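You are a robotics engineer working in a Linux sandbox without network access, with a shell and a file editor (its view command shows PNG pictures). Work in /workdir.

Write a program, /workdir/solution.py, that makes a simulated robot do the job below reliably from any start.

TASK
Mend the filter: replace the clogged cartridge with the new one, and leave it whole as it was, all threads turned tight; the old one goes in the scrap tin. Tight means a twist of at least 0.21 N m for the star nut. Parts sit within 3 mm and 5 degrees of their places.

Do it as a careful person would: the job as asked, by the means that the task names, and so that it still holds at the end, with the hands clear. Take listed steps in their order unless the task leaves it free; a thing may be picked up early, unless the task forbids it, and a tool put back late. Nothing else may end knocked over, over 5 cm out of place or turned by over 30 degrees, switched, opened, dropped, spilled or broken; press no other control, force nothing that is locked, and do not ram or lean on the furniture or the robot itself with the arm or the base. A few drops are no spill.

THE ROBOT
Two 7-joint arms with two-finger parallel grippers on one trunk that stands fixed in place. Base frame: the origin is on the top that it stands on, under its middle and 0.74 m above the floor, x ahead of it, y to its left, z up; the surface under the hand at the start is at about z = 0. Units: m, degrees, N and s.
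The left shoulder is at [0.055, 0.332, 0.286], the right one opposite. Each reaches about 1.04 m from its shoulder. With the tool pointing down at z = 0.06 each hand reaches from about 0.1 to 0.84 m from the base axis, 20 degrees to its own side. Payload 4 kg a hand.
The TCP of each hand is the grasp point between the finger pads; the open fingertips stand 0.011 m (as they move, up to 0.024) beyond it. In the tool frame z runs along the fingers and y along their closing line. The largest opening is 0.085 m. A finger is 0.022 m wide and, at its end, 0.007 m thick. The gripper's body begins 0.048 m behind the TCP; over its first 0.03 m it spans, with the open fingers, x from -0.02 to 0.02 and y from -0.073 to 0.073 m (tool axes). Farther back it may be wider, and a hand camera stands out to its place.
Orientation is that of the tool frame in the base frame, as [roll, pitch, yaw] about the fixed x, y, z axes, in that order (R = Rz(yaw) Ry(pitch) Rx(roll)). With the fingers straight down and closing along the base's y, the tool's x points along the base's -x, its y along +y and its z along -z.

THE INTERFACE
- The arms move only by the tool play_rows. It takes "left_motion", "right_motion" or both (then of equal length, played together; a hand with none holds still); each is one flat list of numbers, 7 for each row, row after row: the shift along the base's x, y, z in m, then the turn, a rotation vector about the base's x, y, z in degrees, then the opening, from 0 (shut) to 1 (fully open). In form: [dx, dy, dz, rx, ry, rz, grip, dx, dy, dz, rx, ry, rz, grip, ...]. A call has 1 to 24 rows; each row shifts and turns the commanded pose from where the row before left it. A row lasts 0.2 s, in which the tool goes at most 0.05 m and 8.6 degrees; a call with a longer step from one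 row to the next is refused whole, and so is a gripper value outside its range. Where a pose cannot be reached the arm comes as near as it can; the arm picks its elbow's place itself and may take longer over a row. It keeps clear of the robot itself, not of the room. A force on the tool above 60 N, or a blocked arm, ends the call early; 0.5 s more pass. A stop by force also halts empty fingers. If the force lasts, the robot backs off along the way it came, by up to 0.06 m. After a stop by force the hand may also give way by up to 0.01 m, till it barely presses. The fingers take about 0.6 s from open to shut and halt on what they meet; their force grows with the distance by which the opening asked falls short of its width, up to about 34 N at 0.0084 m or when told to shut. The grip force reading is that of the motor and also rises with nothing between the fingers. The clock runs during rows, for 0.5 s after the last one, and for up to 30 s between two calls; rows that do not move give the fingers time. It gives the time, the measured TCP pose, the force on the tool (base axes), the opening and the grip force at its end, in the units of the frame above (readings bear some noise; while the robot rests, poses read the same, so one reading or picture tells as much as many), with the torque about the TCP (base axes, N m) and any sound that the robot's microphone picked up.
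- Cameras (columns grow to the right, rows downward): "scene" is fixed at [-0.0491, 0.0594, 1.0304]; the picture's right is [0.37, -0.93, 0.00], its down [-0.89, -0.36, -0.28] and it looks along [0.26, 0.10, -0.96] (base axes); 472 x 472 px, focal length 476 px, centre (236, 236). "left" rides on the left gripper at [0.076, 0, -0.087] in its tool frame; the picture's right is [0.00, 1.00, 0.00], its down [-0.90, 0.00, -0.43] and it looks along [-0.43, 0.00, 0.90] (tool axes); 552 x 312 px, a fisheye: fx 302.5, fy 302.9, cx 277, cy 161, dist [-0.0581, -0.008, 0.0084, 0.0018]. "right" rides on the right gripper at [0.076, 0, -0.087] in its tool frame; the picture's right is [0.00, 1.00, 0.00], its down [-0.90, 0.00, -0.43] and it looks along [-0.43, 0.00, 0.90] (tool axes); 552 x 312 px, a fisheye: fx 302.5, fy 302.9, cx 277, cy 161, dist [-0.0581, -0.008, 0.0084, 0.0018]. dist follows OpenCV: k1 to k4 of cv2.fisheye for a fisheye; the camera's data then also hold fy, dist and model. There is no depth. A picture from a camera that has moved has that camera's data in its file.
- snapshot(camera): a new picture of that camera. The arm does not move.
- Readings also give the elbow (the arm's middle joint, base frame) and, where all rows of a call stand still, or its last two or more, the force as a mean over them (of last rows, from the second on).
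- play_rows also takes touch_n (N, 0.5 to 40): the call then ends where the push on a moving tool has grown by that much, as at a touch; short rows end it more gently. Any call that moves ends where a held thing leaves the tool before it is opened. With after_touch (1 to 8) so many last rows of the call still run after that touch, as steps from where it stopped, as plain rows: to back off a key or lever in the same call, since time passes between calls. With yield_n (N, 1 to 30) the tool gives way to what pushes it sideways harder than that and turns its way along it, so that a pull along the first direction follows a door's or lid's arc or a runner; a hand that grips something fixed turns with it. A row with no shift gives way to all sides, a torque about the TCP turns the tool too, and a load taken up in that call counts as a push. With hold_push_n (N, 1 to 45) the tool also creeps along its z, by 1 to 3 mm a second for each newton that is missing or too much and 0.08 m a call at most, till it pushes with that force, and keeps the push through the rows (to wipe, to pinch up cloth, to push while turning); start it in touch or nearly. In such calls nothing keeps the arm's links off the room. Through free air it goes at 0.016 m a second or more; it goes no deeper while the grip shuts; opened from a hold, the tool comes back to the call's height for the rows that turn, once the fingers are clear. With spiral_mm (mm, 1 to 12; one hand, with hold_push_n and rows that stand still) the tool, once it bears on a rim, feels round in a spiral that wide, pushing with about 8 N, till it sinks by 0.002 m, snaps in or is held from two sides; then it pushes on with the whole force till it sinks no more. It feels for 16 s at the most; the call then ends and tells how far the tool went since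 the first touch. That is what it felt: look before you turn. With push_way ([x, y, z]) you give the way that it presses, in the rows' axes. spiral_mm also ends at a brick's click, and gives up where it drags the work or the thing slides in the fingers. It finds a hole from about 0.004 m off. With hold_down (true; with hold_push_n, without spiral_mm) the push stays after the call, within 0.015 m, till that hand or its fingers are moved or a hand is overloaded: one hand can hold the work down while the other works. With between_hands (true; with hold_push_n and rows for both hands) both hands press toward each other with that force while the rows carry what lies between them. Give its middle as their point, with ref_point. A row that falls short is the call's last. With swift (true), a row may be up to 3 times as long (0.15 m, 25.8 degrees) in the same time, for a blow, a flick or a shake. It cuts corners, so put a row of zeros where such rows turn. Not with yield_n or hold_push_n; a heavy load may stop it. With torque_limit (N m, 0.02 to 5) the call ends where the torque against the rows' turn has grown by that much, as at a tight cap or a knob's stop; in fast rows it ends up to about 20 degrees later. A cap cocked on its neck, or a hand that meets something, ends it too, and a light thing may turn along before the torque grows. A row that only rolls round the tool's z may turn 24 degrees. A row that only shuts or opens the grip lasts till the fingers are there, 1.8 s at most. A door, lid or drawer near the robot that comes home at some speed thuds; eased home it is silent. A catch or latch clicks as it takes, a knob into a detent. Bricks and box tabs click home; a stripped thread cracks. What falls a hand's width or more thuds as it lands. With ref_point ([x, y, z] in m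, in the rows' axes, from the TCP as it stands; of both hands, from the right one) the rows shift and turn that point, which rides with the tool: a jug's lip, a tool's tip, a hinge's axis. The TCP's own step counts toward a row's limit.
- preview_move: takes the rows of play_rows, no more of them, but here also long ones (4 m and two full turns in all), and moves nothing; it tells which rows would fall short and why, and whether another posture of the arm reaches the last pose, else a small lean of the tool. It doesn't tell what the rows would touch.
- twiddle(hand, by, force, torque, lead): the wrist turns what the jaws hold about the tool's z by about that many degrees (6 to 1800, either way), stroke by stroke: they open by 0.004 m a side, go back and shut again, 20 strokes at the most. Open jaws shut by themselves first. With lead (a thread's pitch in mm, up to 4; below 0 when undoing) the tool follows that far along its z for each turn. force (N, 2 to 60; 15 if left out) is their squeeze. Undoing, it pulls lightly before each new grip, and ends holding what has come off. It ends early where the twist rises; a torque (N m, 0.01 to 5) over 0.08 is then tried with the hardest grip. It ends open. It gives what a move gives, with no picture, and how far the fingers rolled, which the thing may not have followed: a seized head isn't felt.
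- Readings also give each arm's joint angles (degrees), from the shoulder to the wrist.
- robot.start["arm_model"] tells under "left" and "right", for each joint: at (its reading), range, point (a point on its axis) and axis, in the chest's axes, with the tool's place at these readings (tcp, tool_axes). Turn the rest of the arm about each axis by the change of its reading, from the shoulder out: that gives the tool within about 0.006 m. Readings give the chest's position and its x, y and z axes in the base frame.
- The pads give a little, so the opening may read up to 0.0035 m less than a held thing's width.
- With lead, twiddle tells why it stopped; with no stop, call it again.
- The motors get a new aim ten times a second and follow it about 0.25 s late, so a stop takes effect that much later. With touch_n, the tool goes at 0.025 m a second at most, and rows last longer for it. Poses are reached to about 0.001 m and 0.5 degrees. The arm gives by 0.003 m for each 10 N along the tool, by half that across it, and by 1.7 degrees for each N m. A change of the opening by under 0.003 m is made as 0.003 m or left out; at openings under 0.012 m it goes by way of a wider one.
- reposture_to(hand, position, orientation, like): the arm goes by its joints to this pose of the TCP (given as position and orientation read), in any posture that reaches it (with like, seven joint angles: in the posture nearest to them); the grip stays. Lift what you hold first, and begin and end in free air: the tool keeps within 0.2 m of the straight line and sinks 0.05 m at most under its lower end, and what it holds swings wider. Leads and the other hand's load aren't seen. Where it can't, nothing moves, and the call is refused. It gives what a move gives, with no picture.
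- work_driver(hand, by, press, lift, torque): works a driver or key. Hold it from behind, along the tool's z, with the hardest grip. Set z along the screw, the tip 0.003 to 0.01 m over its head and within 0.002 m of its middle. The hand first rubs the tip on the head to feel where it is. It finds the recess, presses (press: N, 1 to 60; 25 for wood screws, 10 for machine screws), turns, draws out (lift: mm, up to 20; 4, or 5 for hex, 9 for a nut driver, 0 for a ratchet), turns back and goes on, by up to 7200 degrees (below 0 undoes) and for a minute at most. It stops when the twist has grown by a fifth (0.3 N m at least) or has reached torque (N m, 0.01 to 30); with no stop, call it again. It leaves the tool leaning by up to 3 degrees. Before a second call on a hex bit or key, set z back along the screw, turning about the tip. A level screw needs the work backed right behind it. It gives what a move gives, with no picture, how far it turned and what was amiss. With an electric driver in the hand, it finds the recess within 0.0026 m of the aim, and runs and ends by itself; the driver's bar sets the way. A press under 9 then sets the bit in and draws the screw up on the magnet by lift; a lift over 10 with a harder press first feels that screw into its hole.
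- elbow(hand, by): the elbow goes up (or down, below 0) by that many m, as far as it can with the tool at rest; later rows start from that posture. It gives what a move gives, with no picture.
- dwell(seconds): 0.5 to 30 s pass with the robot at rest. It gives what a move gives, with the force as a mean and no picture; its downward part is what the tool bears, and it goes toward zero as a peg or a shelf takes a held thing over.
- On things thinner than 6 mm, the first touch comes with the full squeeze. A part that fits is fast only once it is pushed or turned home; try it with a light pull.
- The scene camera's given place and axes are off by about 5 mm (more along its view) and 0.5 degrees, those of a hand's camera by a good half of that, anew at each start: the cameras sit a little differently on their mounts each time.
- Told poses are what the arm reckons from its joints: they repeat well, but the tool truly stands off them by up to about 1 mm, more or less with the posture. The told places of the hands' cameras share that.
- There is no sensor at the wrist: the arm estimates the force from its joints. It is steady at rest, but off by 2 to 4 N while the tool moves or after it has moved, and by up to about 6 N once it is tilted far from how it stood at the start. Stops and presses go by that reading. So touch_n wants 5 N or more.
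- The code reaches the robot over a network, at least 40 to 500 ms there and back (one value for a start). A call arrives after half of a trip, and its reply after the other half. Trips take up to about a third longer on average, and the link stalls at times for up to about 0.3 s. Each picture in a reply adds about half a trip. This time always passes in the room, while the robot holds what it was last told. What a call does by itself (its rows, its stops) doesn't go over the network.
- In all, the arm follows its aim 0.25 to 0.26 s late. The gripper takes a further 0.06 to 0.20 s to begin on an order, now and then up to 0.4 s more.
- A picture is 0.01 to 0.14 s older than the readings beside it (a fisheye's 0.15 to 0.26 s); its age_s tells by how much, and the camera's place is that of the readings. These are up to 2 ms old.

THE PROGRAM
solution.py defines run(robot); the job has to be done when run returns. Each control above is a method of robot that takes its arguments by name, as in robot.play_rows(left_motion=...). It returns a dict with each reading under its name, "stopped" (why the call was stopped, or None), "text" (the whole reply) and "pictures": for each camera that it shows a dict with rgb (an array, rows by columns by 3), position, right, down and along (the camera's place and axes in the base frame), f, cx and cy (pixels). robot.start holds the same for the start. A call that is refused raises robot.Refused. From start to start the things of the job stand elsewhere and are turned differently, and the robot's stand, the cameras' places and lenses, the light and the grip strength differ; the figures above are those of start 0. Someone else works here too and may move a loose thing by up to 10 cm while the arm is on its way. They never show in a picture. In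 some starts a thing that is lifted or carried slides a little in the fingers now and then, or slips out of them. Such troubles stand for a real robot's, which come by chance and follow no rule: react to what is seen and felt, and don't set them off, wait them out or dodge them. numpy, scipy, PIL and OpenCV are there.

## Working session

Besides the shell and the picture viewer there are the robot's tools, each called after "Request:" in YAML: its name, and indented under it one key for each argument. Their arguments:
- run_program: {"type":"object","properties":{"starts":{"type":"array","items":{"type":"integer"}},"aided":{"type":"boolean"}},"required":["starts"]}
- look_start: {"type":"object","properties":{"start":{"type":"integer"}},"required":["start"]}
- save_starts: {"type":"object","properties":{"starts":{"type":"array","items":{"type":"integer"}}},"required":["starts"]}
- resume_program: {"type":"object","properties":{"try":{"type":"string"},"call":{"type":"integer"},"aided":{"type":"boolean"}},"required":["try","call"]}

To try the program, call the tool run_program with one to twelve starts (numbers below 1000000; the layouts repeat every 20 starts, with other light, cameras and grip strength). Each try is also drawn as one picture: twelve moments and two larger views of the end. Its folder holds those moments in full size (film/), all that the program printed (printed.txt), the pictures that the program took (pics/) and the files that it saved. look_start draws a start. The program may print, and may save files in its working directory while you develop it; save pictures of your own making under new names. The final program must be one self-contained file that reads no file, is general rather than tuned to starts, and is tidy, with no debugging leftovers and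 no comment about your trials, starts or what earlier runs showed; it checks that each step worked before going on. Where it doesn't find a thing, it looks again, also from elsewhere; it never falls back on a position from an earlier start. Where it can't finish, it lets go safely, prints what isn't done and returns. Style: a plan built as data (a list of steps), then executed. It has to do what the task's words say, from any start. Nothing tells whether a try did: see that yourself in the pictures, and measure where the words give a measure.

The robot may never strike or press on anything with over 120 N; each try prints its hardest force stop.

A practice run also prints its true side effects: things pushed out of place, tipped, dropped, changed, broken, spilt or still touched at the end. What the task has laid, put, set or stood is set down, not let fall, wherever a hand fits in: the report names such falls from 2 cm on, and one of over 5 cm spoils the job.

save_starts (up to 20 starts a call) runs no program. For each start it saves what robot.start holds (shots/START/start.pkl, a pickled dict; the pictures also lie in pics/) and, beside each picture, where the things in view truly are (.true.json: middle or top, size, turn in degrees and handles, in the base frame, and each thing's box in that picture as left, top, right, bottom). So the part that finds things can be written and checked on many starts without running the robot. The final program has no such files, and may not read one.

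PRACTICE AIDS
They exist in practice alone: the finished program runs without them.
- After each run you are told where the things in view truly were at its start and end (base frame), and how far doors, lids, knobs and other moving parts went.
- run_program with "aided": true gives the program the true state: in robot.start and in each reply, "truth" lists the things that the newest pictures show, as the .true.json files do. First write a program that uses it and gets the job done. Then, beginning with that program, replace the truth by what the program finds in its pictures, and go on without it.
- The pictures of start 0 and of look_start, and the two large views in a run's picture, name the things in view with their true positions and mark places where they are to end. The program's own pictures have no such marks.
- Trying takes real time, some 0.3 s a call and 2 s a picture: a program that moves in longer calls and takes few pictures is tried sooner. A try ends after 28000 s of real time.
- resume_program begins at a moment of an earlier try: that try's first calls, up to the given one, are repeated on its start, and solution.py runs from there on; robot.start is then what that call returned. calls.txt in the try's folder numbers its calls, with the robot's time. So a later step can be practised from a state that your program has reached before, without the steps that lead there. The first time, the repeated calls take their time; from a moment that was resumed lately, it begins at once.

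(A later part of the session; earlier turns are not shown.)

Request:
run_program:
  starts: [20,21,22,23,24,25,26,27,28,29,30,31]
  aided: true

```text
start 20: the program ran to its end; ended at 89 s after 60 calls; force stops 0; side effects: none; picture: runs/011_start20/film.png
truly, at the start (base frame, m): new cartridge middle [0.204, -0.147, 0.049], turned -167.0 degrees; clear sleeve middle [0.31, 0.05, 0.087], turned -90.0 degrees; filter head middle [0.31, 0.05, 0.155], turned -90.0 degrees; star nut middle [0.31, 0.108, 0.163], turned -90.0 degrees; star nut middle [0.31, -0.008, 0.163], turned -90.0 degrees; clogged cartridge middle [0.31, 0.05, 0.087], turned -90.0 degrees; flt scrap top [0.232, 0.348, 0.004], turned -53.0 degrees
truly, at the end (base frame, m): new cartridge middle [0.204, -0.178, 0.049], turned -167.0 degrees; clear sleeve middle [0.31, 0.05, 0.087], turned -90.0 degrees; filter head middle [0.31, 0.05, 0.155], turned -90.0 degrees; star nut middle [0.31, 0.108, 0.163], turned -90.0 degrees; star nut middle [0.31, -0.008, 0.163], turned -90.0 degrees; clogged cartridge middle [0.31, 0.05, 0.087], turned -90.0 degrees; flt scrap top [0.232, 0.348, 0.004], turned -53.0 degrees; straw wine flask middle [0.59, -0.51, 0.158], turned 120.0 degrees
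    new cartridge [([0.204, -0.147, 0.049], -167.0, 0)]
grip t 33.4 [0.2043, -0.1466, 0.1019] [179.8, 0.0, 179.9] F [0.0, -1.0, 1.2] T 0.22 w 0.0392 41.0 stop None  q [79, 38, 9, 93, -7, 50, 113]
up t 35.8 [0.2044, -0.1468, 0.289] [179.8, 0.0, 179.9] F [-0.4, -0.2, -0.6] T 0.34 w 0.0392 41.9 stop None  q [79, 27, 9, 75, -4, 79, 110]
    new cartridge [([0.204, -0.147, 0.236], -167.0, 0)]
over t 37.7 [0.31, 0.0501, 0.2892] [180.0, 0.0, -180.0] F [0.1, -1.2, -0.7] T 0.22 w 0.0392 41.6 stop None  q [60, 10, 14, 98, -3, 72, 135]
    new cartridge [([0.31, 0.049, 0.236], -167.0, 0)]
low t 41.2 [0.2042, -0.1465, 0.1291] [-179.9, 0.0, -180.0] F [0.1, -0.5, 0.3] T 0.25 w 0.0392 41.5 stop None  q [79, 36, 9, 91, -6, 53, 113]
    new cartridge [([0.204, -0.147, 0.076], -167.0, 1)]
    new cartridge [([0.203, -0.179, 0.049], -167.0, 0)]
MOVED [ 0.204 -0.147] [ 0.203 -0.179]
grip t 54.4 [0.2032, -0.1791, 0.1035] [-179.9, 0.0, 180.0] F [-0.2, 0.2, 0.4] T 0.49 w 0.0392 41.8 stop None  q [78, 41, 7, 86, -6, 53, 110]
up t 56.1 [0.203, -0.1789, 0.2912] [-179.9, 0.0, 180.0] F [-0.7, 0.3, -0.9] T 0.12 w 0.0392 40.9 stop None  q [79, 31, 9, 68, -5, 82, 109]
    new cartridge [([0.203, -0.18, 0.237], -167.0, 0)]
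over t 58.4 [0.3108, 0.0504, 0.2914] [-179.9, 0.0, -179.9] F [0.5, 0.1, 0.4] T 0.32 w 0.0392 41.4 stop None  q [59, 10, 14, 98, -3, 72, 135]
    new cartridge [([0.311, 0.05, 0.236], -167.0, 0)]
low t 62.1 [0.2035, -0.1788, 0.1307] [-179.8, 0.0, -180.0] F [1.4, -1.0, -0.3] T 0.26 w 0.0392 42.1 stop None  q [79, 39, 8, 84, -6, 57, 110]
    new cartridge [([0.203, -0.179, 0.076], -167.0, 0)]
    new cartridge [([0.203, -0.179, 0.049], -167.0, 0)]
grip t 73.1 [0.2025, -0.1795, 0.1023] [-179.8, 0.1, -179.9] F [-0.5, -0.2, -0.3] T 0.41 w 0.0392 41.6 stop None  q [78, 41, 6, 86, -5, 53, 110]
up t 75.4 [0.2031, -0.1789, 0.2886] [-179.9, 0.1, -179.9] F [-0.2, 0.4, -0.7] T 0.33 w 0.0392 41.6 stop None  q [79, 31, 8, 68, -4, 81, 109]
    new cartridge [([0.204, -0.179, 0.235], -167.0, 0)]
over t 78.3 [0.31, 0.0491, 0.2894] [-179.9, 0.0, -179.9] F [0.6, -0.1, -0.7] T 0.3 w 0.0392 41.2 stop None  q [58, 10, 12, 98, -2, 71, 134]
    new cartridge [([0.311, 0.049, 0.236], -167.0, 0)]
low t 82.7 [0.2031, -0.1789, 0.1302] [-179.8, 0.1, -179.9] F [-0.9, -0.1, 0.2] T 0.25 w 0.0392 41.7 stop None  q [78, 39, 6, 85, -5, 56, 110]
    new cartridge [([0.204, -0.179, 0.077], -167.0, 0)]

start 21: the program ran to its end; ended at 102 s after 60 calls; force stops 0; side effects: none; picture: runs/011_start21/film.png
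truly, at the start (base frame, m): new cartridge middle [0.236, -0.272, 0.049], turned 19.0 degrees; clear sleeve middle [0.36, 0.0, 0.087], turned -90.0 degrees; filter head middle [0.36, 0.0, 0.155], turned -90.0 degrees; star nut middle [0.36, 0.058, 0.163], turned -90.0 degrees; star nut middle [0.36, -0.058, 0.163], turned -90.0 degrees; clogged cartridge middle [0.36, 0.0, 0.087], turned -90.0 degrees; flt scrap top [0.287, 0.247, 0.004], turned -60.0 degrees; scrap tin middle [0.287, 0.247, 0.02], turned -60.0 degrees; wine filter leaflet middle [0.579, 0.066, 0.133], turned -84.0 degrees
truly, at the end (base frame, m): new cartridge middle [0.237, -0.277, 0.049], turned 14.0 degrees; clear sleeve middle [0.36, 0.0, 0.087], turned -90.0 degrees; filter head middle [0.36, 0.0, 0.155], turned -90.0 degrees; star nut middle [0.36, 0.058, 0.163], turned -90.0 degrees; star nut middle [0.36, -0.058, 0.163], turned -90.0 degrees; clogged cartridge middle [0.36, 0.0, 0.087], turned -90.0 degrees; flt scrap top [0.287, 0.247, 0.004], turned -60.0 degrees
    new cartridge [([0.236, -0.272, 0.049], 19.0, 0)]
grip t 37.6 [0.2356, -0.2721, 0.1015] [179.8, 0.1, 180.0] F [-1.2, -0.5, -0.6] T 0.02 w 0.04 44.2 stop None  q [68, 55, -14, 59, 13, 68, 99]
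up t 39.3 [0.2351, -0.2723, 0.2902] [179.8, 0.0, 180.0] F [1.1, 1.3, -2.0] T 0.06 w 0.04 43.4 stop None  q [69, 50, -16, 34, 12, 97, 102]
    new cartridge [([0.236, -0.273, 0.237], 19.0, 0)]
over t 42.8 [0.3592, -0.0012, 0.2895] [180.0, 0.1, 180.0] F [-1.8, 0.9, -1.8] T -0.14 w 0.04 43.6 stop None  q [37, 21, -15, 85, 6, 75, 127]
    new cartridge [([0.36, -0.002, 0.236], 19.0, 0)]
low t 48.0 [0.2356, -0.272, 0.1296] [180.0, 0.0, 180.0] F [0.1, -0.2, -0.5] T 0.0 w 0.04 43.3 stop None  q [68, 53, -15, 57, 12, 71, 99]
    new cartridge [([0.236, -0.272, 0.077], 19.0, 0)]
    new cartridge [([0.236, -0.271, 0.049], 19.0, 0)]
grip t 59.8 [0.2355, -0.273, 0.101] [179.9, 0.1, 180.0] F [-2.0, -0.8, -0.8] T 0.05 w 0.04 44.2 stop None  q [67, 55, -15, 59, 14, 68, 99]
up t 61.7 [0.2351, -0.2726, 0.29] [179.9, 0.1, 180.0] F [1.1, 0.6, -1.2] T -0.07 w 0.04 43.7 stop None  q [69, 50, -17, 34, 13, 97, 102]
    new cartridge [([0.236, -0.272, 0.238], 19.0, 1)]
over t 64.4 [0.3597, -0.0006, 0.2899] [-179.8, -0.2, 179.9] F [-0.4, 0.4, -1.4] T -0.04 w 0.04 43.8 stop None  q [35, 21, -18, 85, 6, 75, 127]
    new cartridge [([0.361, 0.0, 0.237], 19.0, 1)]
low t 69.5 [0.236, -0.272, 0.1306] [-179.8, -0.1, -180.0] F [-0.8, 0.5, 0.0] T -0.1 w 0.04 44.1 stop None  q [66, 53, -17, 58, 14, 71, 98]
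    new cartridge [([0.237, -0.271, 0.078], 19.0, 1)]
    new cartridge [([0.236, -0.277, 0.049], 20.0, 0)]
MOVED [ 0.236 -0.272] [ 0.236 -0.277]
grip t 84.1 [0.236, -0.2776, 0.1024] [-179.9, 0.3, -179.9] F [-1.0, 1.5, 2.8] T -0.03 w 0.04 43.6 stop None  q [68, 55, -15, 58, 14, 68, 99]
up t 85.8 [0.2354, -0.2771, 0.2896] [179.9, 0.2, -180.0] F [0.3, 1.3, -1.7] T 0.09 w 0.0396 43.0 stop None  q [70, 50, -16, 33, 13, 98, 102]
    new cartridge [([0.235, -0.277, 0.236], 14.0, 0)]
over t 89.3 [0.36, -0.0004, 0.2896] [180.0, 0.2, -179.9] F [-0.8, 2.3, -1.6] T -0.07 w 0.0396 42.8 stop None  q [35, 21, -18, 85, 7, 75, 126]
    new cartridge [([0.36, -0.001, 0.236], 14.0, 0)]
low t 94.5 [0.2365, -0.2777, 0.1299] [-179.9, 0.2, -179.9] F [-1.0, 0.6, -0.6] T -0.08 w 0.0396 42.7 stop None  q [68, 54, -16, 56, 13, 72, 99]
    new cartridge [([0.236, -0.277, 0.076], 14.0, 0)]

start 22: the program ran to its end; ended at 80 s after 59 calls; force stops 0; side effects: none; picture: runs/011_start22/film.png
truly, at the start (base frame, m): new cartridge middle [0.23, -0.132, 0.049], turned -53.0 degrees; clear sleeve middle [0.36, 0.0, 0.087], turned -90.0 degrees; filter head middle [0.36, 0.0, 0.155], turned -90.0 degrees; star nut middle [0.36, 0.058, 0.163], turned -90.0 degrees; star nut middle [0.36, -0.058, 0.163], turned -90.0 degrees; clogged cartridge middle [0.36, 0.0, 0.087], turned -90.0 degrees; flt scrap top [0.27, 0.265, 0.004], turned -129.0 degrees; wine filter leaflet middle [0.627, -0.107, 0.133], turned -88.0 degrees; scrap tin middle [0.27, 0.265, 0.02], turned -129.0 degrees
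truly, at the end (base frame, m): new cartridge middle [0.23, -0.131, 0.049], turned -54.0 degrees; clear sleeve middle [0.36, 0.0, 0.087], turned -90.0 degrees; filter head middle [0.36, 0.0, 0.155], turned -90.0 degrees; star nut middle [0.36, 0.058, 0.163], turned -90.0 degrees; star nut middle [0.36, -0.058, 0.163], turned -90.0 degrees; clogged cartridge middle [0.36, 0.0, 0.087], turned -90.0 degrees; flt scrap top [0.27, 0.265, 0.004], turned -129.0 degrees; scrap tin middle [0.27, 0.265, 0.02], turned -129.0 degrees; wine filter leaflet middle [0.627, -0.107, 0.133], turned -88.0 degrees
    new cartridge [([0.23, -0.132, 0.049], -53.0, 0)]
grip t 33.5 [0.2295, -0.1319, 0.102] [-180.0, 0.1, 90.0] F [-2.5, 0.6, 0.0] T 0.09 w 0.0397 44.8 stop None  q [55, 16, 7, 137, -4, 28, 45]
up t 35.1 [0.2298, -0.1324, 0.2901] [-180.0, 0.1, 90.0] F [-0.3, 1.0, -0.2] T -0.18 w 0.0397 44.3 stop None  q [55, -5, 6, 115, 1, 70, 40]
    new cartridge [([0.23, -0.132, 0.237], -53.0, 0)]
over t 36.8 [0.3593, 0.0007, 0.2899] [-180.0, 0.1, 90.0] F [-3.0, 1.0, -1.5] T 0.03 w 0.0397 44.6 stop None  q [54, 20, 10, 86, -3, 75, 46]
    new cartridge [([0.359, 0.001, 0.237], -53.0, 0)]
low t 40.6 [0.2302, -0.131, 0.1298] [-180.0, 0.1, 89.9] F [-1.2, -0.3, -0.6] T 0.1 w 0.0397 44.4 stop None  q [54, 11, 5, 134, -2, 35, 43]
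    new cartridge [([0.23, -0.131, 0.077], -53.0, 0)]
    new cartridge [([0.231, -0.131, 0.049], -53.0, 0)]
grip t 50.5 [0.2297, -0.1318, 0.1022] [179.9, -0.1, 90.0] F [-1.7, 0.7, 1.1] T 0.03 w 0.0397 44.9 stop None  q [55, 16, 7, 137, -4, 28, 46]
up t 52.1 [0.2294, -0.1317, 0.2899] [179.9, -0.1, 90.0] F [-1.1, 1.7, -0.7] T -0.06 w 0.0397 44.9 stop None  q [56, -5, 6, 115, 1, 70, 40]
    new cartridge [([0.23, -0.131, 0.236], -53.0, 0)]
over t 54.6 [0.3589, -0.0006, 0.2908] [179.9, -0.1, 90.0] F [-2.6, 1.3, 0.1] T -0.05 w 0.0397 44.2 stop None  q [55, 19, 10, 86, -4, 75, 46]
    new cartridge [([0.359, 0.0, 0.237], -53.0, 1)]
low t 58.3 [0.2298, -0.1318, 0.13] [179.9, -0.1, 90.0] F [-2.1, 0.7, 1.4] T 0.08 w 0.0397 44.4 stop None  q [54, 11, 6, 134, -2, 34, 43]
    new cartridge [([0.23, -0.132, 0.076], -53.0, 0)]
    new cartridge [([0.231, -0.131, 0.049], -53.0, 0)]
grip t 68.2 [0.2297, -0.1325, 0.1018] [-179.9, 0.0, 90.0] F [-1.7, -0.7, 0.8] T 0.03 w 0.0397 44.8 stop None  q [55, 16, 7, 137, -4, 28, 46]
up t 69.7 [0.2289, -0.1329, 0.2896] [-180.0, 0.0, 90.0] F [-1.6, 1.3, -0.5] T 0.06 w 0.0397 44.7 stop None  q [56, -5, 6, 115, 1, 70, 40]
    new cartridge [([0.229, -0.132, 0.236], -53.0, 1)]
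over t 71.5 [0.3595, -0.0004, 0.2897] [-180.0, 0.0, 90.0] F [-1.1, -0.3, 0.6] T 0.04 w 0.0397 44.9 stop None  q [55, 20, 11, 86, -4, 75, 46]
    new cartridge [([0.36, 0.001, 0.237], -53.0, 1)]
low t 74.6 [0.229, -0.1325, 0.1299] [-180.0, 0.0, 90.0] F [-3.3, 0.8, 1.4] T 0.01 w 0.0397 44.6 stop None  q [54, 11, 6, 134, -2, 35, 43]
    new cartridge [([0.229, -0.131, 0.077], -53.0, 1)]

start 23: the program ran to its end; ended at 79 s after 59 calls; force stops 0; side effects: none; picture: runs/011_start23/film.png
truly, at the start (base frame, m): new cartridge middle [0.206, -0.194, 0.049], turned 177.0 degrees; clear sleeve middle [0.31, -0.1, 0.087], turned -90.0 degrees; filter head middle [0.31, -0.1, 0.155], turned -90.0 degrees; star nut middle [0.31, -0.042, 0.163], turned -90.0 degrees; star nut middle [0.31, -0.158, 0.163], turned -90.0 degrees; clogged cartridge middle [0.31, -0.1, 0.087], turned -90.0 degrees; flt scrap top [0.209, 0.219, 0.004], turned -87.0 degrees; wine filter leaflet middle [0.53, -0.091, 0.133], turned -78.0 degrees
truly, at the end (base frame, m): new cartridge middle [0.174, -0.193, 0.049], turned 175.0 degrees; clear sleeve middle [0.31, -0.1, 0.087], turned -90.0 degrees; filter head middle [0.31, -0.1, 0.155], turned -90.0 degrees; star nut middle [0.31, -0.042, 0.163], turned -90.0 degrees; star nut middle [0.31, -0.158, 0.163], turned -90.0 degrees; clogged cartridge middle [0.31, -0.1, 0.087], turned -90.0 degrees; flt scrap top [0.209, 0.219, 0.004], turned -87.0 degrees; wine filter leaflet middle [0.53, -0.091, 0.133], turned -78.0 degrees; straw wine flask middle [0.59, -0.66, 0.158], turned 120.0 degrees
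    new cartridge [([0.206, -0.194, 0.049], 177.0, 0)]
grip t 31.9 [0.2062, -0.1942, 0.1022] [180.0, 0.2, -90.1] F [-0.7, -0.1, 1.4] T 0.07 w 0.0399 39.0 stop None  q [81, 43, 11, 82, -9, 56, 23]
up t 34.5 [0.2058, -0.194, 0.2886] [180.0, 0.1, -90.1] F [-1.0, -0.7, 0.5] T 0.05 w 0.0399 39.1 stop None  q [81, 34, 13, 64, -7, 83, 21]
    new cartridge [([0.206, -0.194, 0.235], 177.0, 1)]
over t 36.7 [0.3103, -0.1001, 0.2898] [180.0, 0.0, -90.1] F [-2.7, 1.6, -1.4] T 0.01 w 0.0399 39.0 stop None  q [69, 27, 15, 75, -7, 79, 36]
    new cartridge [([0.31, -0.1, 0.237], 177.0, 1)]
low t 39.7 [0.2058, -0.1946, 0.13] [-180.0, 0.0, -90.1] F [-1.0, -0.2, 1.6] T 0.0 w 0.0399 39.2 stop None  q [81, 41, 11, 81, -9, 59, 22]
    new cartridge [([0.206, -0.195, 0.077], 177.0, 1)]
    new cartridge [([0.206, -0.194, 0.049], 177.0, 0)]
grip t 50.7 [0.2058, -0.1933, 0.1027] [-180.0, 0.0, -90.1] F [-0.5, 0.4, 1.5] T -0.04 w 0.0399 39.1 stop None  q [81, 43, 11, 83, -9, 55, 23]
up t 53.0 [0.2057, -0.1932, 0.2899] [-180.0, 0.0, -90.1] F [-1.7, 0.6, 2.0] T -0.05 w 0.0399 38.8 stop None  q [81, 33, 12, 64, -7, 83, 21]
    new cartridge [([0.206, -0.194, 0.236], 177.0, 0)]
over t 54.7 [0.3094, -0.099, 0.2898] [-180.0, 0.0, -90.1] F [-1.2, -0.9, 0.1] T -0.05 w 0.0399 38.4 stop None  q [69, 27, 15, 75, -7, 79, 36]
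    new cartridge [([0.31, -0.1, 0.236], 177.0, 0)]
low t 57.6 [0.2064, -0.1935, 0.1295] [-180.0, -0.1, -90.1] F [-1.6, 0.7, -0.5] T -0.01 w 0.0399 38.8 stop None  q [80, 41, 11, 81, -8, 59, 22]
    new cartridge [([0.206, -0.194, 0.075], 177.0, 0)]
    new cartridge [([0.205, -0.194, 0.049], 177.0, 0)]
grip t 67.4 [0.2058, -0.1935, 0.1016] [-180.0, 0.0, -90.1] F [-2.5, 0.9, 0.6] T -0.06 w 0.0399 38.5 stop None  q [81, 43, 11, 83, -9, 55, 23]
up t 69.0 [0.2063, -0.194, 0.29] [179.9, 0.1, -90.1] F [-2.0, -1.5, -0.2] T -0.02 w 0.0399 38.9 stop None  q [81, 34, 13, 64, -7, 84, 21]
    new cartridge [([0.206, -0.194, 0.237], 177.0, 0)]
over t 70.5 [0.3099, -0.0993, 0.2898] [179.9, -0.1, -90.1] F [-0.8, 0.0, -1.2] T 0.01 w 0.0399 38.9 stop None  q [68, 27, 13, 75, -6, 79, 36]
    new cartridge [([0.31, -0.099, 0.237], 177.0, 0)]
low t 73.3 [0.2062, -0.1943, 0.1293] [179.9, 0.0, -90.1] F [0.6, 1.1, 0.2] T 0.04 w 0.0399 39.0 stop None  q [81, 41, 11, 81, -9, 59, 23]
    new cartridge [([0.206, -0.194, 0.076], 177.0, 0)]

start 24: the program ran to its end; ended at 36 s after 25 calls; force stops 0; side effects: none; picture: runs/011_start24/film.png
truly, at the start (base frame, m): new cartridge middle [0.453, 0.032, 0.049], turned 68.0 degrees; clear sleeve middle [0.36, -0.05, 0.087], turned -90.0 degrees; filter head middle [0.36, -0.05, 0.155], turned -90.0 degrees; star nut middle [0.36, 0.008, 0.163], turned -90.0 degrees; star nut middle [0.36, -0.108, 0.163], turned -90.0 degrees; clogged cartridge middle [0.36, -0.05, 0.087], turned -90.0 degrees; flt scrap top [0.261, 0.27, 0.004], turned -60.0 degrees
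truly, at the end (base frame, m): new cartridge middle [0.454, 0.032, 0.049], turned 68.0 degrees; clear sleeve middle [0.36, -0.05, 0.087], turned -90.0 degrees; filter head middle [0.36, -0.05, 0.155], turned -90.0 degrees; star nut middle [0.36, 0.008, 0.163], turned -90.0 degrees; star nut middle [0.36, -0.108, 0.163], turned -90.0 degrees; clogged cartridge middle [0.36, -0.05, 0.087], turned -90.0 degrees; flt scrap top [0.261, 0.27, 0.004], turned -60.0 degrees; wine filter leaflet middle [0.614, -0.068, 0.133], turned -88.0 degrees; scrap tin middle [0.261, 0.27, 0.02], turned -60.0 degrees
    new cartridge [([0.453, 0.032, 0.049], 68.0, 0)]
grip t 31.6 [0.4514, 0.0353, 0.12] [-179.9, -0.3, 90.0] F [0.1, 0.7, -1.0] T 0.03 w 0.0 29.8 stop stopped in row 1 (right hand): the held thing left the tool; the commanded pose is now the measured one  q [50, 41, 12, 84, -10, 56, 55]
up t 33.9 [0.4527, 0.0323, 0.2884] [180.0, -0.1, 90.1] F [1.8, -0.2, -0.5] T -0.05 w 0.0 29.9 stop None  q [50, 32, 14, 66, -8, 82, 53]
    new cartridge [([0.454, 0.032, 0.049], 68.0, 0)]

start 25: the program ran to its end; ended at 97 s after 59 calls; force stops 0; side effects: none; picture: runs/011_start25/film.png
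truly, at the start (base frame, m): new cartridge middle [0.37, -0.118, 0.049], turned 159.0 degrees; clear sleeve middle [0.36, 0.1, 0.087], turned -90.0 degrees; filter head middle [0.36, 0.1, 0.155], turned -90.0 degrees; star nut middle [0.36, 0.158, 0.163], turned -90.0 degrees; star nut middle [0.36, 0.042, 0.163], turned -90.0 degrees; clogged cartridge middle [0.36, 0.1, 0.087], turned -90.0 degrees; flt scrap top [0.29, 0.447, 0.004], turned -101.0 degrees; wine filter leaflet middle [0.586, 0.194, 0.133], turned -83.0 degrees
truly, at the end (base frame, m): new cartridge middle [0.368, -0.119, 0.049], turned 168.0 degrees; clear sleeve middle [0.36, 0.1, 0.087], turned -90.0 degrees; filter head middle [0.36, 0.1, 0.155], turned -90.0 degrees; star nut middle [0.36, 0.158, 0.163], turned -90.0 degrees; star nut middle [0.36, 0.042, 0.163], turned -90.0 degrees; clogged cartridge middle [0.36, 0.1, 0.087], turned -90.0 degrees; flt scrap top [0.29, 0.447, 0.004], turned -101.0 degrees; scrap tin middle [0.29, 0.447, 0.02], turned -101.0 degrees; wine filter leaflet middle [0.586, 0.194, 0.133], turned -83.0 degrees
    new cartridge [([0.37, -0.118, 0.049], 159.0, 0)]
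grip t 38.0 [0.3699, -0.1172, 0.1029] [-180.0, -0.1, -179.9] F [1.6, 1.0, 3.2] T 0.05 w 0.04 36.2 stop None  q [36, 26, 3, 117, -2, 37, 148]
up t 40.5 [0.3703, -0.118, 0.2893] [-180.0, -0.1, -179.9] F [-0.1, -0.9, -1.7] T 0.05 w 0.04 36.7 stop None  q [37, 11, 3, 98, -1, 72, 147]
    new cartridge [([0.371, -0.118, 0.235], 159.0, 0)]
over t 43.0 [0.3599, 0.1011, 0.2885] [-179.9, -0.1, -179.9] F [1.1, 0.2, 0.0] T 0.05 w 0.04 35.9 stop None  q [54, 31, -1, 68, 1, 81, 125]
    new cartridge [([0.361, 0.1, 0.235], 159.0, 0)]
low t 47.7 [0.3699, -0.1167, 0.1298] [-180.0, -0.1, -179.9] F [1.5, 0.0, -0.8] T 0.08 w 0.0396 36.3 stop None  q [36, 23, 3, 115, -2, 42, 148]
    new cartridge [([0.371, -0.117, 0.076], 164.0, 0)]
    new cartridge [([0.371, -0.118, 0.049], 164.0, 0)]
grip t 59.3 [0.3701, -0.1183, 0.1017] [180.0, 0.0, -179.9] F [-0.8, -1.6, 0.5] T 0.1 w 0.0396 35.5 stop None  q [36, 26, 2, 117, -2, 37, 148]
up t 61.1 [0.37, -0.1183, 0.2905] [179.9, 0.1, -179.9] F [2.2, -0.9, 0.9] T -0.03 w 0.0396 35.8 stop None  q [34, 10, 0, 98, 0, 71, 146]
    new cartridge [([0.37, -0.117, 0.237], 164.0, 1)]
over t 63.8 [0.3595, 0.0999, 0.2892] [179.9, 0.1, -179.9] F [0.3, -1.3, 2.0] T 0.01 w 0.0396 36.3 stop None  q [54, 30, -2, 69, 1, 81, 125]
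    new cartridge [([0.36, 0.101, 0.237], 164.0, 1)]
low t 67.8 [0.3695, -0.1178, 0.1296] [180.0, 0.1, -179.9] F [-0.2, 0.4, 1.0] T 0.02 w 0.0396 35.4 stop None  q [35, 23, 1, 115, 0, 42, 146]
    new cartridge [([0.371, -0.118, 0.077], 164.0, 1)]
    new cartridge [([0.37, -0.117, 0.049], 164.0, 0)]
grip t 79.8 [0.3695, -0.1181, 0.1019] [180.0, 0.0, -179.9] F [0.4, -1.5, 1.5] T 0.03 w 0.0396 36.2 stop None  q [34, 26, 0, 117, 0, 37, 146]
up t 81.7 [0.37, -0.1189, 0.2906] [180.0, 0.0, 180.0] F [-0.1, -0.2, 0.3] T 0.06 w 0.0396 35.4 stop None  q [32, 11, -2, 98, 0, 72, 146]
    new cartridge [([0.371, -0.118, 0.237], 164.0, 1)]
over t 84.8 [0.3602, 0.0979, 0.2898] [180.0, 0.0, -179.9] F [1.3, -1.1, 1.2] T -0.02 w 0.0392 35.7 stop None  q [53, 30, -4, 69, 2, 81, 124]
    new cartridge [([0.358, 0.098, 0.238], 168.0, 0)]
low t 90.3 [0.3696, -0.1188, 0.1303] [180.0, 0.0, -179.9] F [0.0, 0.1, 1.4] T 0.02 w 0.0392 36.2 stop None  q [33, 23, -1, 115, 1, 42, 145]
    new cartridge [([0.368, -0.119, 0.078], 168.0, 0)]

start 26: the program ran to its end; ended at 112 s after 59 calls; force stops 0; side effects: none; picture: runs/011_start26/film.png
truly, at the start (base frame, m): new cartridge middle [0.357, -0.335, 0.049], turned 169.0 degrees; clear sleeve middle [0.36, 0.0, 0.087], turned -90.0 degrees; filter head middle [0.36, 0.0, 0.155], turned -90.0 degrees; star nut middle [0.36, 0.058, 0.163], turned -90.0 degrees; star nut middle [0.36, -0.058, 0.163], turned -90.0 degrees; clogged cartridge middle [0.36, 0.0, 0.087], turned -90.0 degrees; flt scrap top [0.344, 0.192, 0.004], turned -77.0 degrees; wine filter leaflet middle [0.601, 0.075, 0.133], turned -95.0 degrees; scrap tin middle [0.344, 0.192, 0.02], turned -77.0 degrees
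truly, at the end (base frame, m): new cartridge middle [0.359, -0.335, 0.049], turned 169.0 degrees; clear sleeve middle [0.36, 0.0, 0.087], turned -90.0 degrees; filter head middle [0.36, 0.0, 0.155], turned -90.0 degrees; star nut middle [0.36, 0.058, 0.163], turned -90.0 degrees; star nut middle [0.36, -0.058, 0.163], turned -90.0 degrees; clogged cartridge middle [0.36, 0.0, 0.087], turned -90.0 degrees; flt scrap top [0.344, 0.192, 0.004], turned -77.0 degrees; straw wine flask middle [0.64, -0.56, 0.158], turned 120.0 degrees
    new cartridge [([0.357, -0.335, 0.049], 169.0, 0)]
grip t 43.0 [0.3561, -0.3359, 0.1022] [-179.9, 0.1, 180.0] F [-0.5, 0.4, 0.7] T 0.13 w 0.0391 44.7 stop None  q [132, -30, 122, 132, 42, 39, 139]
up t 45.1 [0.3557, -0.3357, 0.2908] [-179.8, 0.1, -180.0] F [-0.7, -0.6, -1.0] T -0.04 w 0.0391 44.5 stop None  q [95, -20, 77, 111, 21, 74, 155]
    new cartridge [([0.357, -0.336, 0.237], 169.0, 1)]
over t 49.0 [0.3592, -0.0014, 0.2898] [-179.9, 0.1, -180.0] F [0.5, -1.6, -1.6] T -0.07 w 0.0391 44.7 stop None  q [88, 28, 63, 87, -25, 80, 157]
    new cartridge [([0.36, -0.002, 0.236], 169.0, 1)]
low t 55.4 [0.3557, -0.3362, 0.1298] [-179.9, 0.1, -180.0] F [-0.4, 1.2, -0.3] T 0.0 w 0.0391 44.1 stop None  q [125, -29, 112, 130, 39, 45, 140]
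    new cartridge [([0.357, -0.336, 0.076], 169.0, 1)]
    new cartridge [([0.358, -0.336, 0.049], 169.0, 0)]
grip t 68.2 [0.3567, -0.3358, 0.1017] [180.0, 0.1, 180.0] F [0.2, 0.9, -0.9] T -0.12 w 0.0391 44.7 stop None  q [129, -33, 117, 132, 47, 42, 133]
up t 70.1 [0.3565, -0.3353, 0.291] [179.9, 0.1, 180.0] F [0.8, -0.1, -0.7] T -0.15 w 0.0391 44.7 stop None  q [96, -21, 77, 111, 21, 75, 154]
    new cartridge [([0.358, -0.336, 0.238], 169.0, 0)]
over t 74.0 [0.3592, -0.0001, 0.2895] [180.0, 0.1, 180.0] F [1.6, -1.1, -1.1] T 0.02 w 0.0391 45.0 stop None  q [86, 27, 60, 87, -24, 80, 155]
    new cartridge [([0.361, -0.001, 0.236], 169.0, 0)]
low t 80.5 [0.3571, -0.3355, 0.13] [179.9, 0.1, 180.0] F [-0.4, 0.2, -1.5] T -0.08 w 0.0391 44.6 stop None  q [126, -28, 114, 130, 37, 44, 143]
    new cartridge [([0.358, -0.336, 0.077], 169.0, 0)]
    new cartridge [([0.358, -0.335, 0.049], 169.0, 0)]
grip t 92.9 [0.3562, -0.3353, 0.1024] [-180.0, -0.1, 180.0] F [0.4, -1.1, -0.1] T -0.03 w 0.0391 44.9 stop None  q [130, -32, 117, 132, 46, 42, 134]
up t 94.7 [0.3563, -0.3359, 0.2903] [-180.0, -0.1, 180.0] F [0.1, -0.3, -0.9] T -0.01 w 0.0391 44.5 stop None  q [96, -21, 77, 111, 21, 75, 155]
    new cartridge [([0.358, -0.336, 0.237], 169.0, 0)]
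over t 98.7 [0.3592, 0.0002, 0.29] [-179.9, -0.1, 180.0] F [0.4, 0.1, -1.8] T -0.06 w 0.0391 44.9 stop None  q [89, 29, 66, 87, -27, 81, 158]
    new cartridge [([0.361, 0.0, 0.236], 169.0, 0)]
low t 105.1 [0.3563, -0.3356, 0.1302] [180.0, -0.1, -180.0] F [0.7, 0.2, -0.6] T 0.02 w 0.0391 44.5 stop None  q [125, -28, 113, 130, 38, 45, 141]
    new cartridge [([0.358, -0.336, 0.077], 169.0, 0)]

start 27: the program ran to its end; ended at 87 s after 59 calls; force stops 0; side effects: none; picture: runs/011_start27/film.png
truly, at the start (base frame, m): new cartridge middle [0.443, -0.251, 0.049], turned -138.0 degrees; clear sleeve middle [0.31, 0.05, 0.087], turned -90.0 degrees; filter head middle [0.31, 0.05, 0.155], turned -90.0 degrees; star nut middle [0.31, 0.108, 0.163], turned -90.0 degrees; star nut middle [0.31, -0.008, 0.163], turned -90.0 degrees; clogged cartridge middle [0.31, 0.05, 0.087], turned -90.0 degrees; flt scrap top [0.312, 0.308, 0.004], turned -75.0 degrees; wine filter leaflet middle [0.544, 0.176, 0.133], turned -93.0 degrees; scrap tin middle [0.312, 0.308, 0.02], turned -75.0 degrees
truly, at the end (base frame, m): new cartridge middle [0.443, -0.25, 0.049], turned -138.0 degrees; clear sleeve middle [0.31, 0.05, 0.087], turned -90.0 degrees; filter head middle [0.31, 0.05, 0.155], turned -90.0 degrees; star nut middle [0.31, 0.108, 0.163], turned -90.0 degrees; star nut middle [0.31, -0.008, 0.163], turned -90.0 degrees; clogged cartridge middle [0.31, 0.05, 0.087], turned -90.0 degrees; flt scrap top [0.312, 0.308, 0.004], turned -75.0 degrees; straw wine flask middle [0.59, -0.51, 0.158], turned 120.0 degrees; scrap tin middle [0.312, 0.308, 0.02], turned -75.0 degrees
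    new cartridge [([0.443, -0.251, 0.049], -138.0, 0)]
grip t 33.9 [0.4436, -0.2511, 0.1017] [179.9, 0.0, 90.0] F [0.8, -1.3, 1.0] T 0.02 w 0.04 39.3 stop None  q [26, 28, 20, 114, -15, 39, 93]
up t 35.7 [0.443, -0.2512, 0.2897] [179.9, 0.0, 90.0] F [2.2, -1.4, 0.3] T 0.03 w 0.04 39.3 stop None  q [31, 13, 24, 96, -6, 72, 85]
    new cartridge [([0.443, -0.251, 0.237], -138.0, 0)]
over t 38.4 [0.3097, 0.05, 0.2887] [-179.9, -0.1, 90.0] F [1.9, -0.7, 0.1] T -0.09 w 0.04 39.5 stop None  q [64, 21, 10, 84, -4, 75, 37]
    new cartridge [([0.309, 0.05, 0.236], -138.0, 0)]
low t 42.8 [0.4433, -0.2515, 0.1291] [-179.9, -0.1, 90.0] F [2.6, -1.3, -0.5] T -0.06 w 0.04 39.5 stop None  q [28, 26, 22, 113, -14, 44, 92]
    new cartridge [([0.443, -0.251, 0.076], -138.0, 0)]
    new cartridge [([0.443, -0.251, 0.049], -138.0, 0)]
grip t 53.1 [0.4429, -0.2508, 0.1015] [179.9, 0.2, 89.9] F [3.4, -1.1, 1.4] T 0.11 w 0.04 39.5 stop None  q [26, 28, 20, 114, -15, 39, 93]
up t 54.9 [0.4432, -0.2512, 0.2905] [179.9, 0.2, 89.9] F [0.9, -0.3, -0.5] T 0.1 w 0.04 39.6 stop None  q [31, 13, 25, 96, -5, 72, 84]
    new cartridge [([0.444, -0.251, 0.237], -138.0, 0)]
over t 57.7 [0.3099, 0.0496, 0.2896] [179.8, -0.1, 90.3] F [0.7, -2.7, -0.2] T 0.04 w 0.04 39.6 stop None  q [64, 21, 11, 84, -4, 75, 38]
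    new cartridge [([0.31, 0.05, 0.236], -138.0, 1)]
low t 62.1 [0.4433, -0.251, 0.1296] [179.8, 0.2, 89.8] F [2.1, -1.5, 0.2] T 0.02 w 0.04 39.7 stop None  q [28, 25, 22, 113, -13, 44, 91]
    new cartridge [([0.444, -0.251, 0.077], -138.0, 0)]
    new cartridge [([0.444, -0.251, 0.049], -138.0, 0)]
grip t 72.8 [0.4425, -0.2514, 0.1028] [-180.0, -0.1, 90.3] F [0.1, -1.6, 0.2] T 0.12 w 0.04 39.7 stop None  q [26, 28, 20, 114, -15, 40, 94]
up t 74.6 [0.4424, -0.2513, 0.2904] [-179.9, 0.0, 90.3] F [1.5, -2.1, 0.7] T 0.04 w 0.04 39.6 stop None  q [29, 13, 22, 96, -5, 72, 84]
    new cartridge [([0.443, -0.251, 0.237], -138.0, 1)]
over t 77.2 [0.3094, 0.0498, 0.2905] [179.9, -0.2, 90.2] F [3.7, -2.1, -0.1] T 0.0 w 0.04 39.3 stop None  q [64, 21, 11, 84, -4, 75, 37]
    new cartridge [([0.309, 0.05, 0.237], -138.0, 1)]
low t 81.5 [0.4424, -0.2509, 0.1304] [-180.0, -0.1, 90.2] F [1.5, -1.3, 2.6] T 0.02 w 0.04 39.8 stop None  q [27, 25, 21, 113, -13, 44, 92]
    new cartridge [([0.443, -0.251, 0.076], -138.0, 1)]

start 28: the program ran to its end; ended at 81 s after 59 calls; force stops 0; side effects: none; picture: runs/011_start28/film.png
truly, at the start (base frame, m): new cartridge middle [0.224, -0.165, 0.049], turned 146.0 degrees; clear sleeve middle [0.36, -0.1, 0.087], turned -90.0 degrees; filter head middle [0.36, -0.1, 0.155], turned -90.0 degrees; star nut middle [0.36, -0.042, 0.163], turned -90.0 degrees; star nut middle [0.36, -0.158, 0.163], turned -90.0 degrees; clogged cartridge middle [0.36, -0.1, 0.087], turned -90.0 degrees; flt scrap top [0.473, 0.244, 0.004], turned -103.0 degrees; wine filter leaflet middle [0.561, -0.208, 0.133], turned -81.0 degrees
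truly, at the end (base frame, m): new cartridge middle [0.226, -0.163, 0.049], turned 147.0 degrees; clear sleeve middle [0.36, -0.1, 0.087], turned -90.0 degrees; filter head middle [0.36, -0.1, 0.155], turned -90.0 degrees; star nut middle [0.36, -0.042, 0.163], turned -90.0 degrees; star nut middle [0.36, -0.158, 0.163], turned -90.0 degrees; clogged cartridge middle [0.36, -0.1, 0.087], turned -90.0 degrees; flt scrap top [0.473, 0.244, 0.004], turned -103.0 degrees; wine filter leaflet middle [0.561, -0.208, 0.133], turned -81.0 degrees
    new cartridge [([0.224, -0.165, 0.049], 146.0, 0)]
grip t 32.0 [0.2236, -0.1643, 0.1008] [-179.8, -0.2, -89.8] F [-0.3, 1.1, 2.8] T 0.05 w 0.0393 34.0 stop None  q [76, 40, 7, 88, -6, 52, 23]
up t 33.7 [0.2239, -0.165, 0.2899] [-179.8, -0.2, -89.8] F [-2.1, 1.4, 0.9] T 0.04 w 0.0393 33.3 stop None  q [77, 30, 9, 70, -5, 81, 22]
    new cartridge [([0.224, -0.164, 0.238], 148.0, 0)]
over t 35.3 [0.36, -0.1007, 0.2891] [179.8, -0.1, -90.0] F [-3.6, 0.9, 1.1] T -0.08 w 0.0393 34.1 stop None  q [60, 31, 10, 69, -5, 81, 39]
    new cartridge [([0.36, -0.098, 0.237], 147.0, 0)]
low t 38.3 [0.2241, -0.1652, 0.1285] [179.9, -0.1, -90.0] F [-3.6, 1.7, 3.2] T 0.03 w 0.0393 33.1 stop None  q [76, 38, 8, 86, -6, 56, 23]
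    new cartridge [([0.224, -0.164, 0.077], 147.0, 0)]
    new cartridge [([0.224, -0.163, 0.049], 147.0, 0)]
grip t 48.6 [0.2238, -0.1648, 0.1021] [179.9, 0.0, -90.0] F [-1.1, 2.1, 1.4] T -0.01 w 0.0393 33.9 stop None  q [76, 41, 7, 88, -6, 52, 23]
up t 50.4 [0.224, -0.1644, 0.2905] [179.9, 0.0, -90.0] F [-3.3, 2.5, 2.0] T 0.02 w 0.0393 33.9 stop None  q [76, 30, 8, 69, -4, 81, 22]
    new cartridge [([0.224, -0.163, 0.237], 147.0, 0)]
over t 52.0 [0.3596, -0.1002, 0.2892] [-179.9, 0.0, -90.1] F [-2.7, 1.6, 3.7] T -0.02 w 0.0393 33.9 stop None  q [60, 30, 9, 69, -4, 81, 38]
    new cartridge [([0.36, -0.098, 0.236], 147.0, 1)]
low t 55.0 [0.2237, -0.1648, 0.1304] [-179.7, -0.1, -90.0] F [-2.5, 0.7, 1.1] T 0.05 w 0.0393 33.4 stop None  q [76, 38, 7, 86, -5, 56, 23]
    new cartridge [([0.224, -0.163, 0.076], 147.0, 1)]
    new cartridge [([0.225, -0.163, 0.049], 147.0, 0)]
grip t 66.5 [0.2244, -0.1653, 0.1029] [179.8, 0.2, -90.0] F [-2.5, 1.9, 0.5] T 0.01 w 0.0393 33.9 stop None  q [75, 41, 6, 87, -5, 53, 23]
up t 68.9 [0.2237, -0.1651, 0.29] [179.8, 0.2, -90.0] F [-2.6, 0.7, 1.6] T -0.01 w 0.0393 33.7 stop None  q [76, 30, 7, 69, -4, 81, 21]
    new cartridge [([0.224, -0.162, 0.236], 147.0, 0)]
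over t 71.2 [0.36, -0.1002, 0.2902] [179.8, 0.2, -90.0] F [-0.8, 3.0, -0.1] T -0.05 w 0.0393 34.2 stop None  q [59, 31, 8, 68, -4, 82, 38]
    new cartridge [([0.36, -0.098, 0.236], 147.0, 0)]
low t 74.9 [0.2247, -0.1649, 0.1307] [179.8, 0.1, -90.0] F [-3.4, 0.6, 3.0] T 0.0 w 0.0393 34.0 stop None  q [75, 38, 6, 86, -5, 56, 23]
    new cartridge [([0.225, -0.162, 0.076], 147.0, 0)]

start 29: the program ran to its end; ended at 89 s after 60 calls; force stops 0; side effects: none; picture: runs/011_start29/film.png
truly, at the start (base frame, m): new cartridge middle [0.297, -0.189, 0.049], turned 128.0 degrees; clear sleeve middle [0.36, 0.05, 0.087], turned -90.0 degrees; filter head middle [0.36, 0.05, 0.155], turned -90.0 degrees; star nut middle [0.36, 0.108, 0.163], turned -90.0 degrees; star nut middle [0.36, -0.008, 0.163], turned -90.0 degrees; clogged cartridge middle [0.36, 0.05, 0.087], turned -90.0 degrees; flt scrap top [0.297, 0.388, 0.004], turned -88.0 degrees; wine filter leaflet middle [0.619, 0.168, 0.133], turned -90.0 degrees
truly, at the end (base frame, m): new cartridge middle [0.295, -0.217, 0.049], turned 126.0 degrees; clear sleeve middle [0.36, 0.05, 0.087], turned -90.0 degrees; filter head middle [0.36, 0.05, 0.155], turned -90.0 degrees; star nut middle [0.36, 0.108, 0.163], turned -90.0 degrees; star nut middle [0.36, -0.008, 0.163], turned -90.0 degrees; clogged cartridge middle [0.36, 0.05, 0.087], turned -90.0 degrees; flt scrap top [0.297, 0.388, 0.004], turned -88.0 degrees; scrap tin middle [0.297, 0.388, 0.02], turned -88.0 degrees
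    new cartridge [([0.297, -0.189, 0.049], 128.0, 0)]
grip t 34.0 [0.2968, -0.1892, 0.1014] [-179.8, -0.1, 179.8] F [-0.6, 0.4, -0.2] T 0.38 w 0.0396 44.8 stop None  q [34, 17, 4, 134, -2, 29, 152]
up t 35.8 [0.2974, -0.189, 0.2897] [-179.9, -0.1, 179.8] F [-0.3, -0.4, -1.7] T 0.09 w 0.0396 44.4 stop None  q [34, -3, 3, 112, 0, 70, 149]
    new cartridge [([0.298, -0.189, 0.237], 128.0, 0)]
over t 38.1 [0.3596, 0.0504, 0.2887] [-179.9, -0.1, 179.9] F [-1.0, -0.9, -0.3] T 0.11 w 0.0396 44.7 stop None  q [50, 25, -3, 78, 1, 78, 127]
    new cartridge [([0.36, 0.05, 0.236], 128.0, 0)]
low t 42.5 [0.2977, -0.1884, 0.129] [180.0, 0.0, 179.9] F [-0.7, -0.4, -1.6] T 0.26 w 0.0396 44.7 stop None  q [34, 13, 4, 132, -2, 35, 151]
    new cartridge [([0.298, -0.188, 0.076], 128.0, 0)]
    new cartridge [([0.296, -0.218, 0.049], 130.0, 0)]
MOVED [ 0.297 -0.189] [ 0.296 -0.218]
grip t 53.7 [0.2957, -0.2184, 0.1023] [179.9, 0.0, -180.0] F [-0.5, 0.0, -0.6] T 0.27 w 0.0396 44.6 stop None  q [29, 16, 5, 137, -3, 28, 159]
up t 55.4 [0.2955, -0.2182, 0.2901] [179.9, 0.0, -180.0] F [0.0, -0.1, -1.7] T 0.11 w 0.0396 44.9 stop None  q [29, -5, 4, 114, 0, 70, 154]
    new cartridge [([0.296, -0.218, 0.237], 130.0, 0)]
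over t 58.3 [0.3592, 0.0491, 0.2898] [179.9, -0.1, -180.0] F [-1.0, 0.8, -0.7] T 0.1 w 0.0396 44.8 stop None  q [48, 25, -5, 78, 2, 77, 127]
    new cartridge [([0.359, 0.049, 0.236], 130.0, 0)]
low t 62.7 [0.2956, -0.2181, 0.1296] [179.9, 0.0, -180.0] F [0.8, -0.7, -1.7] T 0.19 w 0.0396 43.7 stop None  q [30, 11, 6, 134, -2, 34, 157]
    new cartridge [([0.296, -0.218, 0.076], 126.0, 0)]
    new cartridge [([0.296, -0.218, 0.049], 126.0, 0)]
grip t 73.7 [0.2957, -0.2187, 0.1022] [179.8, 0.0, 180.0] F [-0.1, 0.1, -0.4] T 0.07 w 0.0396 44.8 stop None  q [29, 16, 5, 137, -3, 28, 158]
up t 75.3 [0.2957, -0.2194, 0.2901] [179.8, 0.0, 180.0] F [-1.7, 0.0, -1.7] T 0.15 w 0.0396 44.9 stop None  q [29, -5, 4, 115, 0, 70, 155]
    new cartridge [([0.296, -0.218, 0.237], 126.0, 1)]
over t 78.3 [0.3595, 0.0488, 0.2901] [179.8, 0.0, 180.0] F [-1.9, -0.5, -0.5] T 0.08 w 0.0396 44.6 stop None  q [48, 25, -6, 78, 2, 77, 127]
    new cartridge [([0.359, 0.049, 0.237], 126.0, 1)]
low t 82.7 [0.2962, -0.2181, 0.1301] [179.8, 0.0, 180.0] F [-0.6, -0.5, -0.3] T 0.25 w 0.0396 44.8 stop None  q [29, 11, 5, 134, -2, 34, 157]
    new cartridge [([0.295, -0.218, 0.077], 126.0, 1)]

start 30: the program ran to its end; ended at 84 s after 60 calls; force stops 0; side effects: none; picture: runs/011_start30/film.png
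truly, at the start (base frame, m): new cartridge middle [0.377, -0.256, 0.049], turned -162.0 degrees; clear sleeve middle [0.36, -0.1, 0.087], turned -90.0 degrees; filter head middle [0.36, -0.1, 0.155], turned -90.0 degrees; star nut middle [0.36, -0.042, 0.163], turned -90.0 degrees; star nut middle [0.36, -0.158, 0.163], turned -90.0 degrees; clogged cartridge middle [0.36, -0.1, 0.087], turned -90.0 degrees; flt scrap top [0.304, 0.224, 0.004], turned -65.0 degrees; wine filter leaflet middle [0.585, -0.174, 0.133], turned -101.0 degrees; scrap tin middle [0.304, 0.224, 0.02], turned -65.0 degrees
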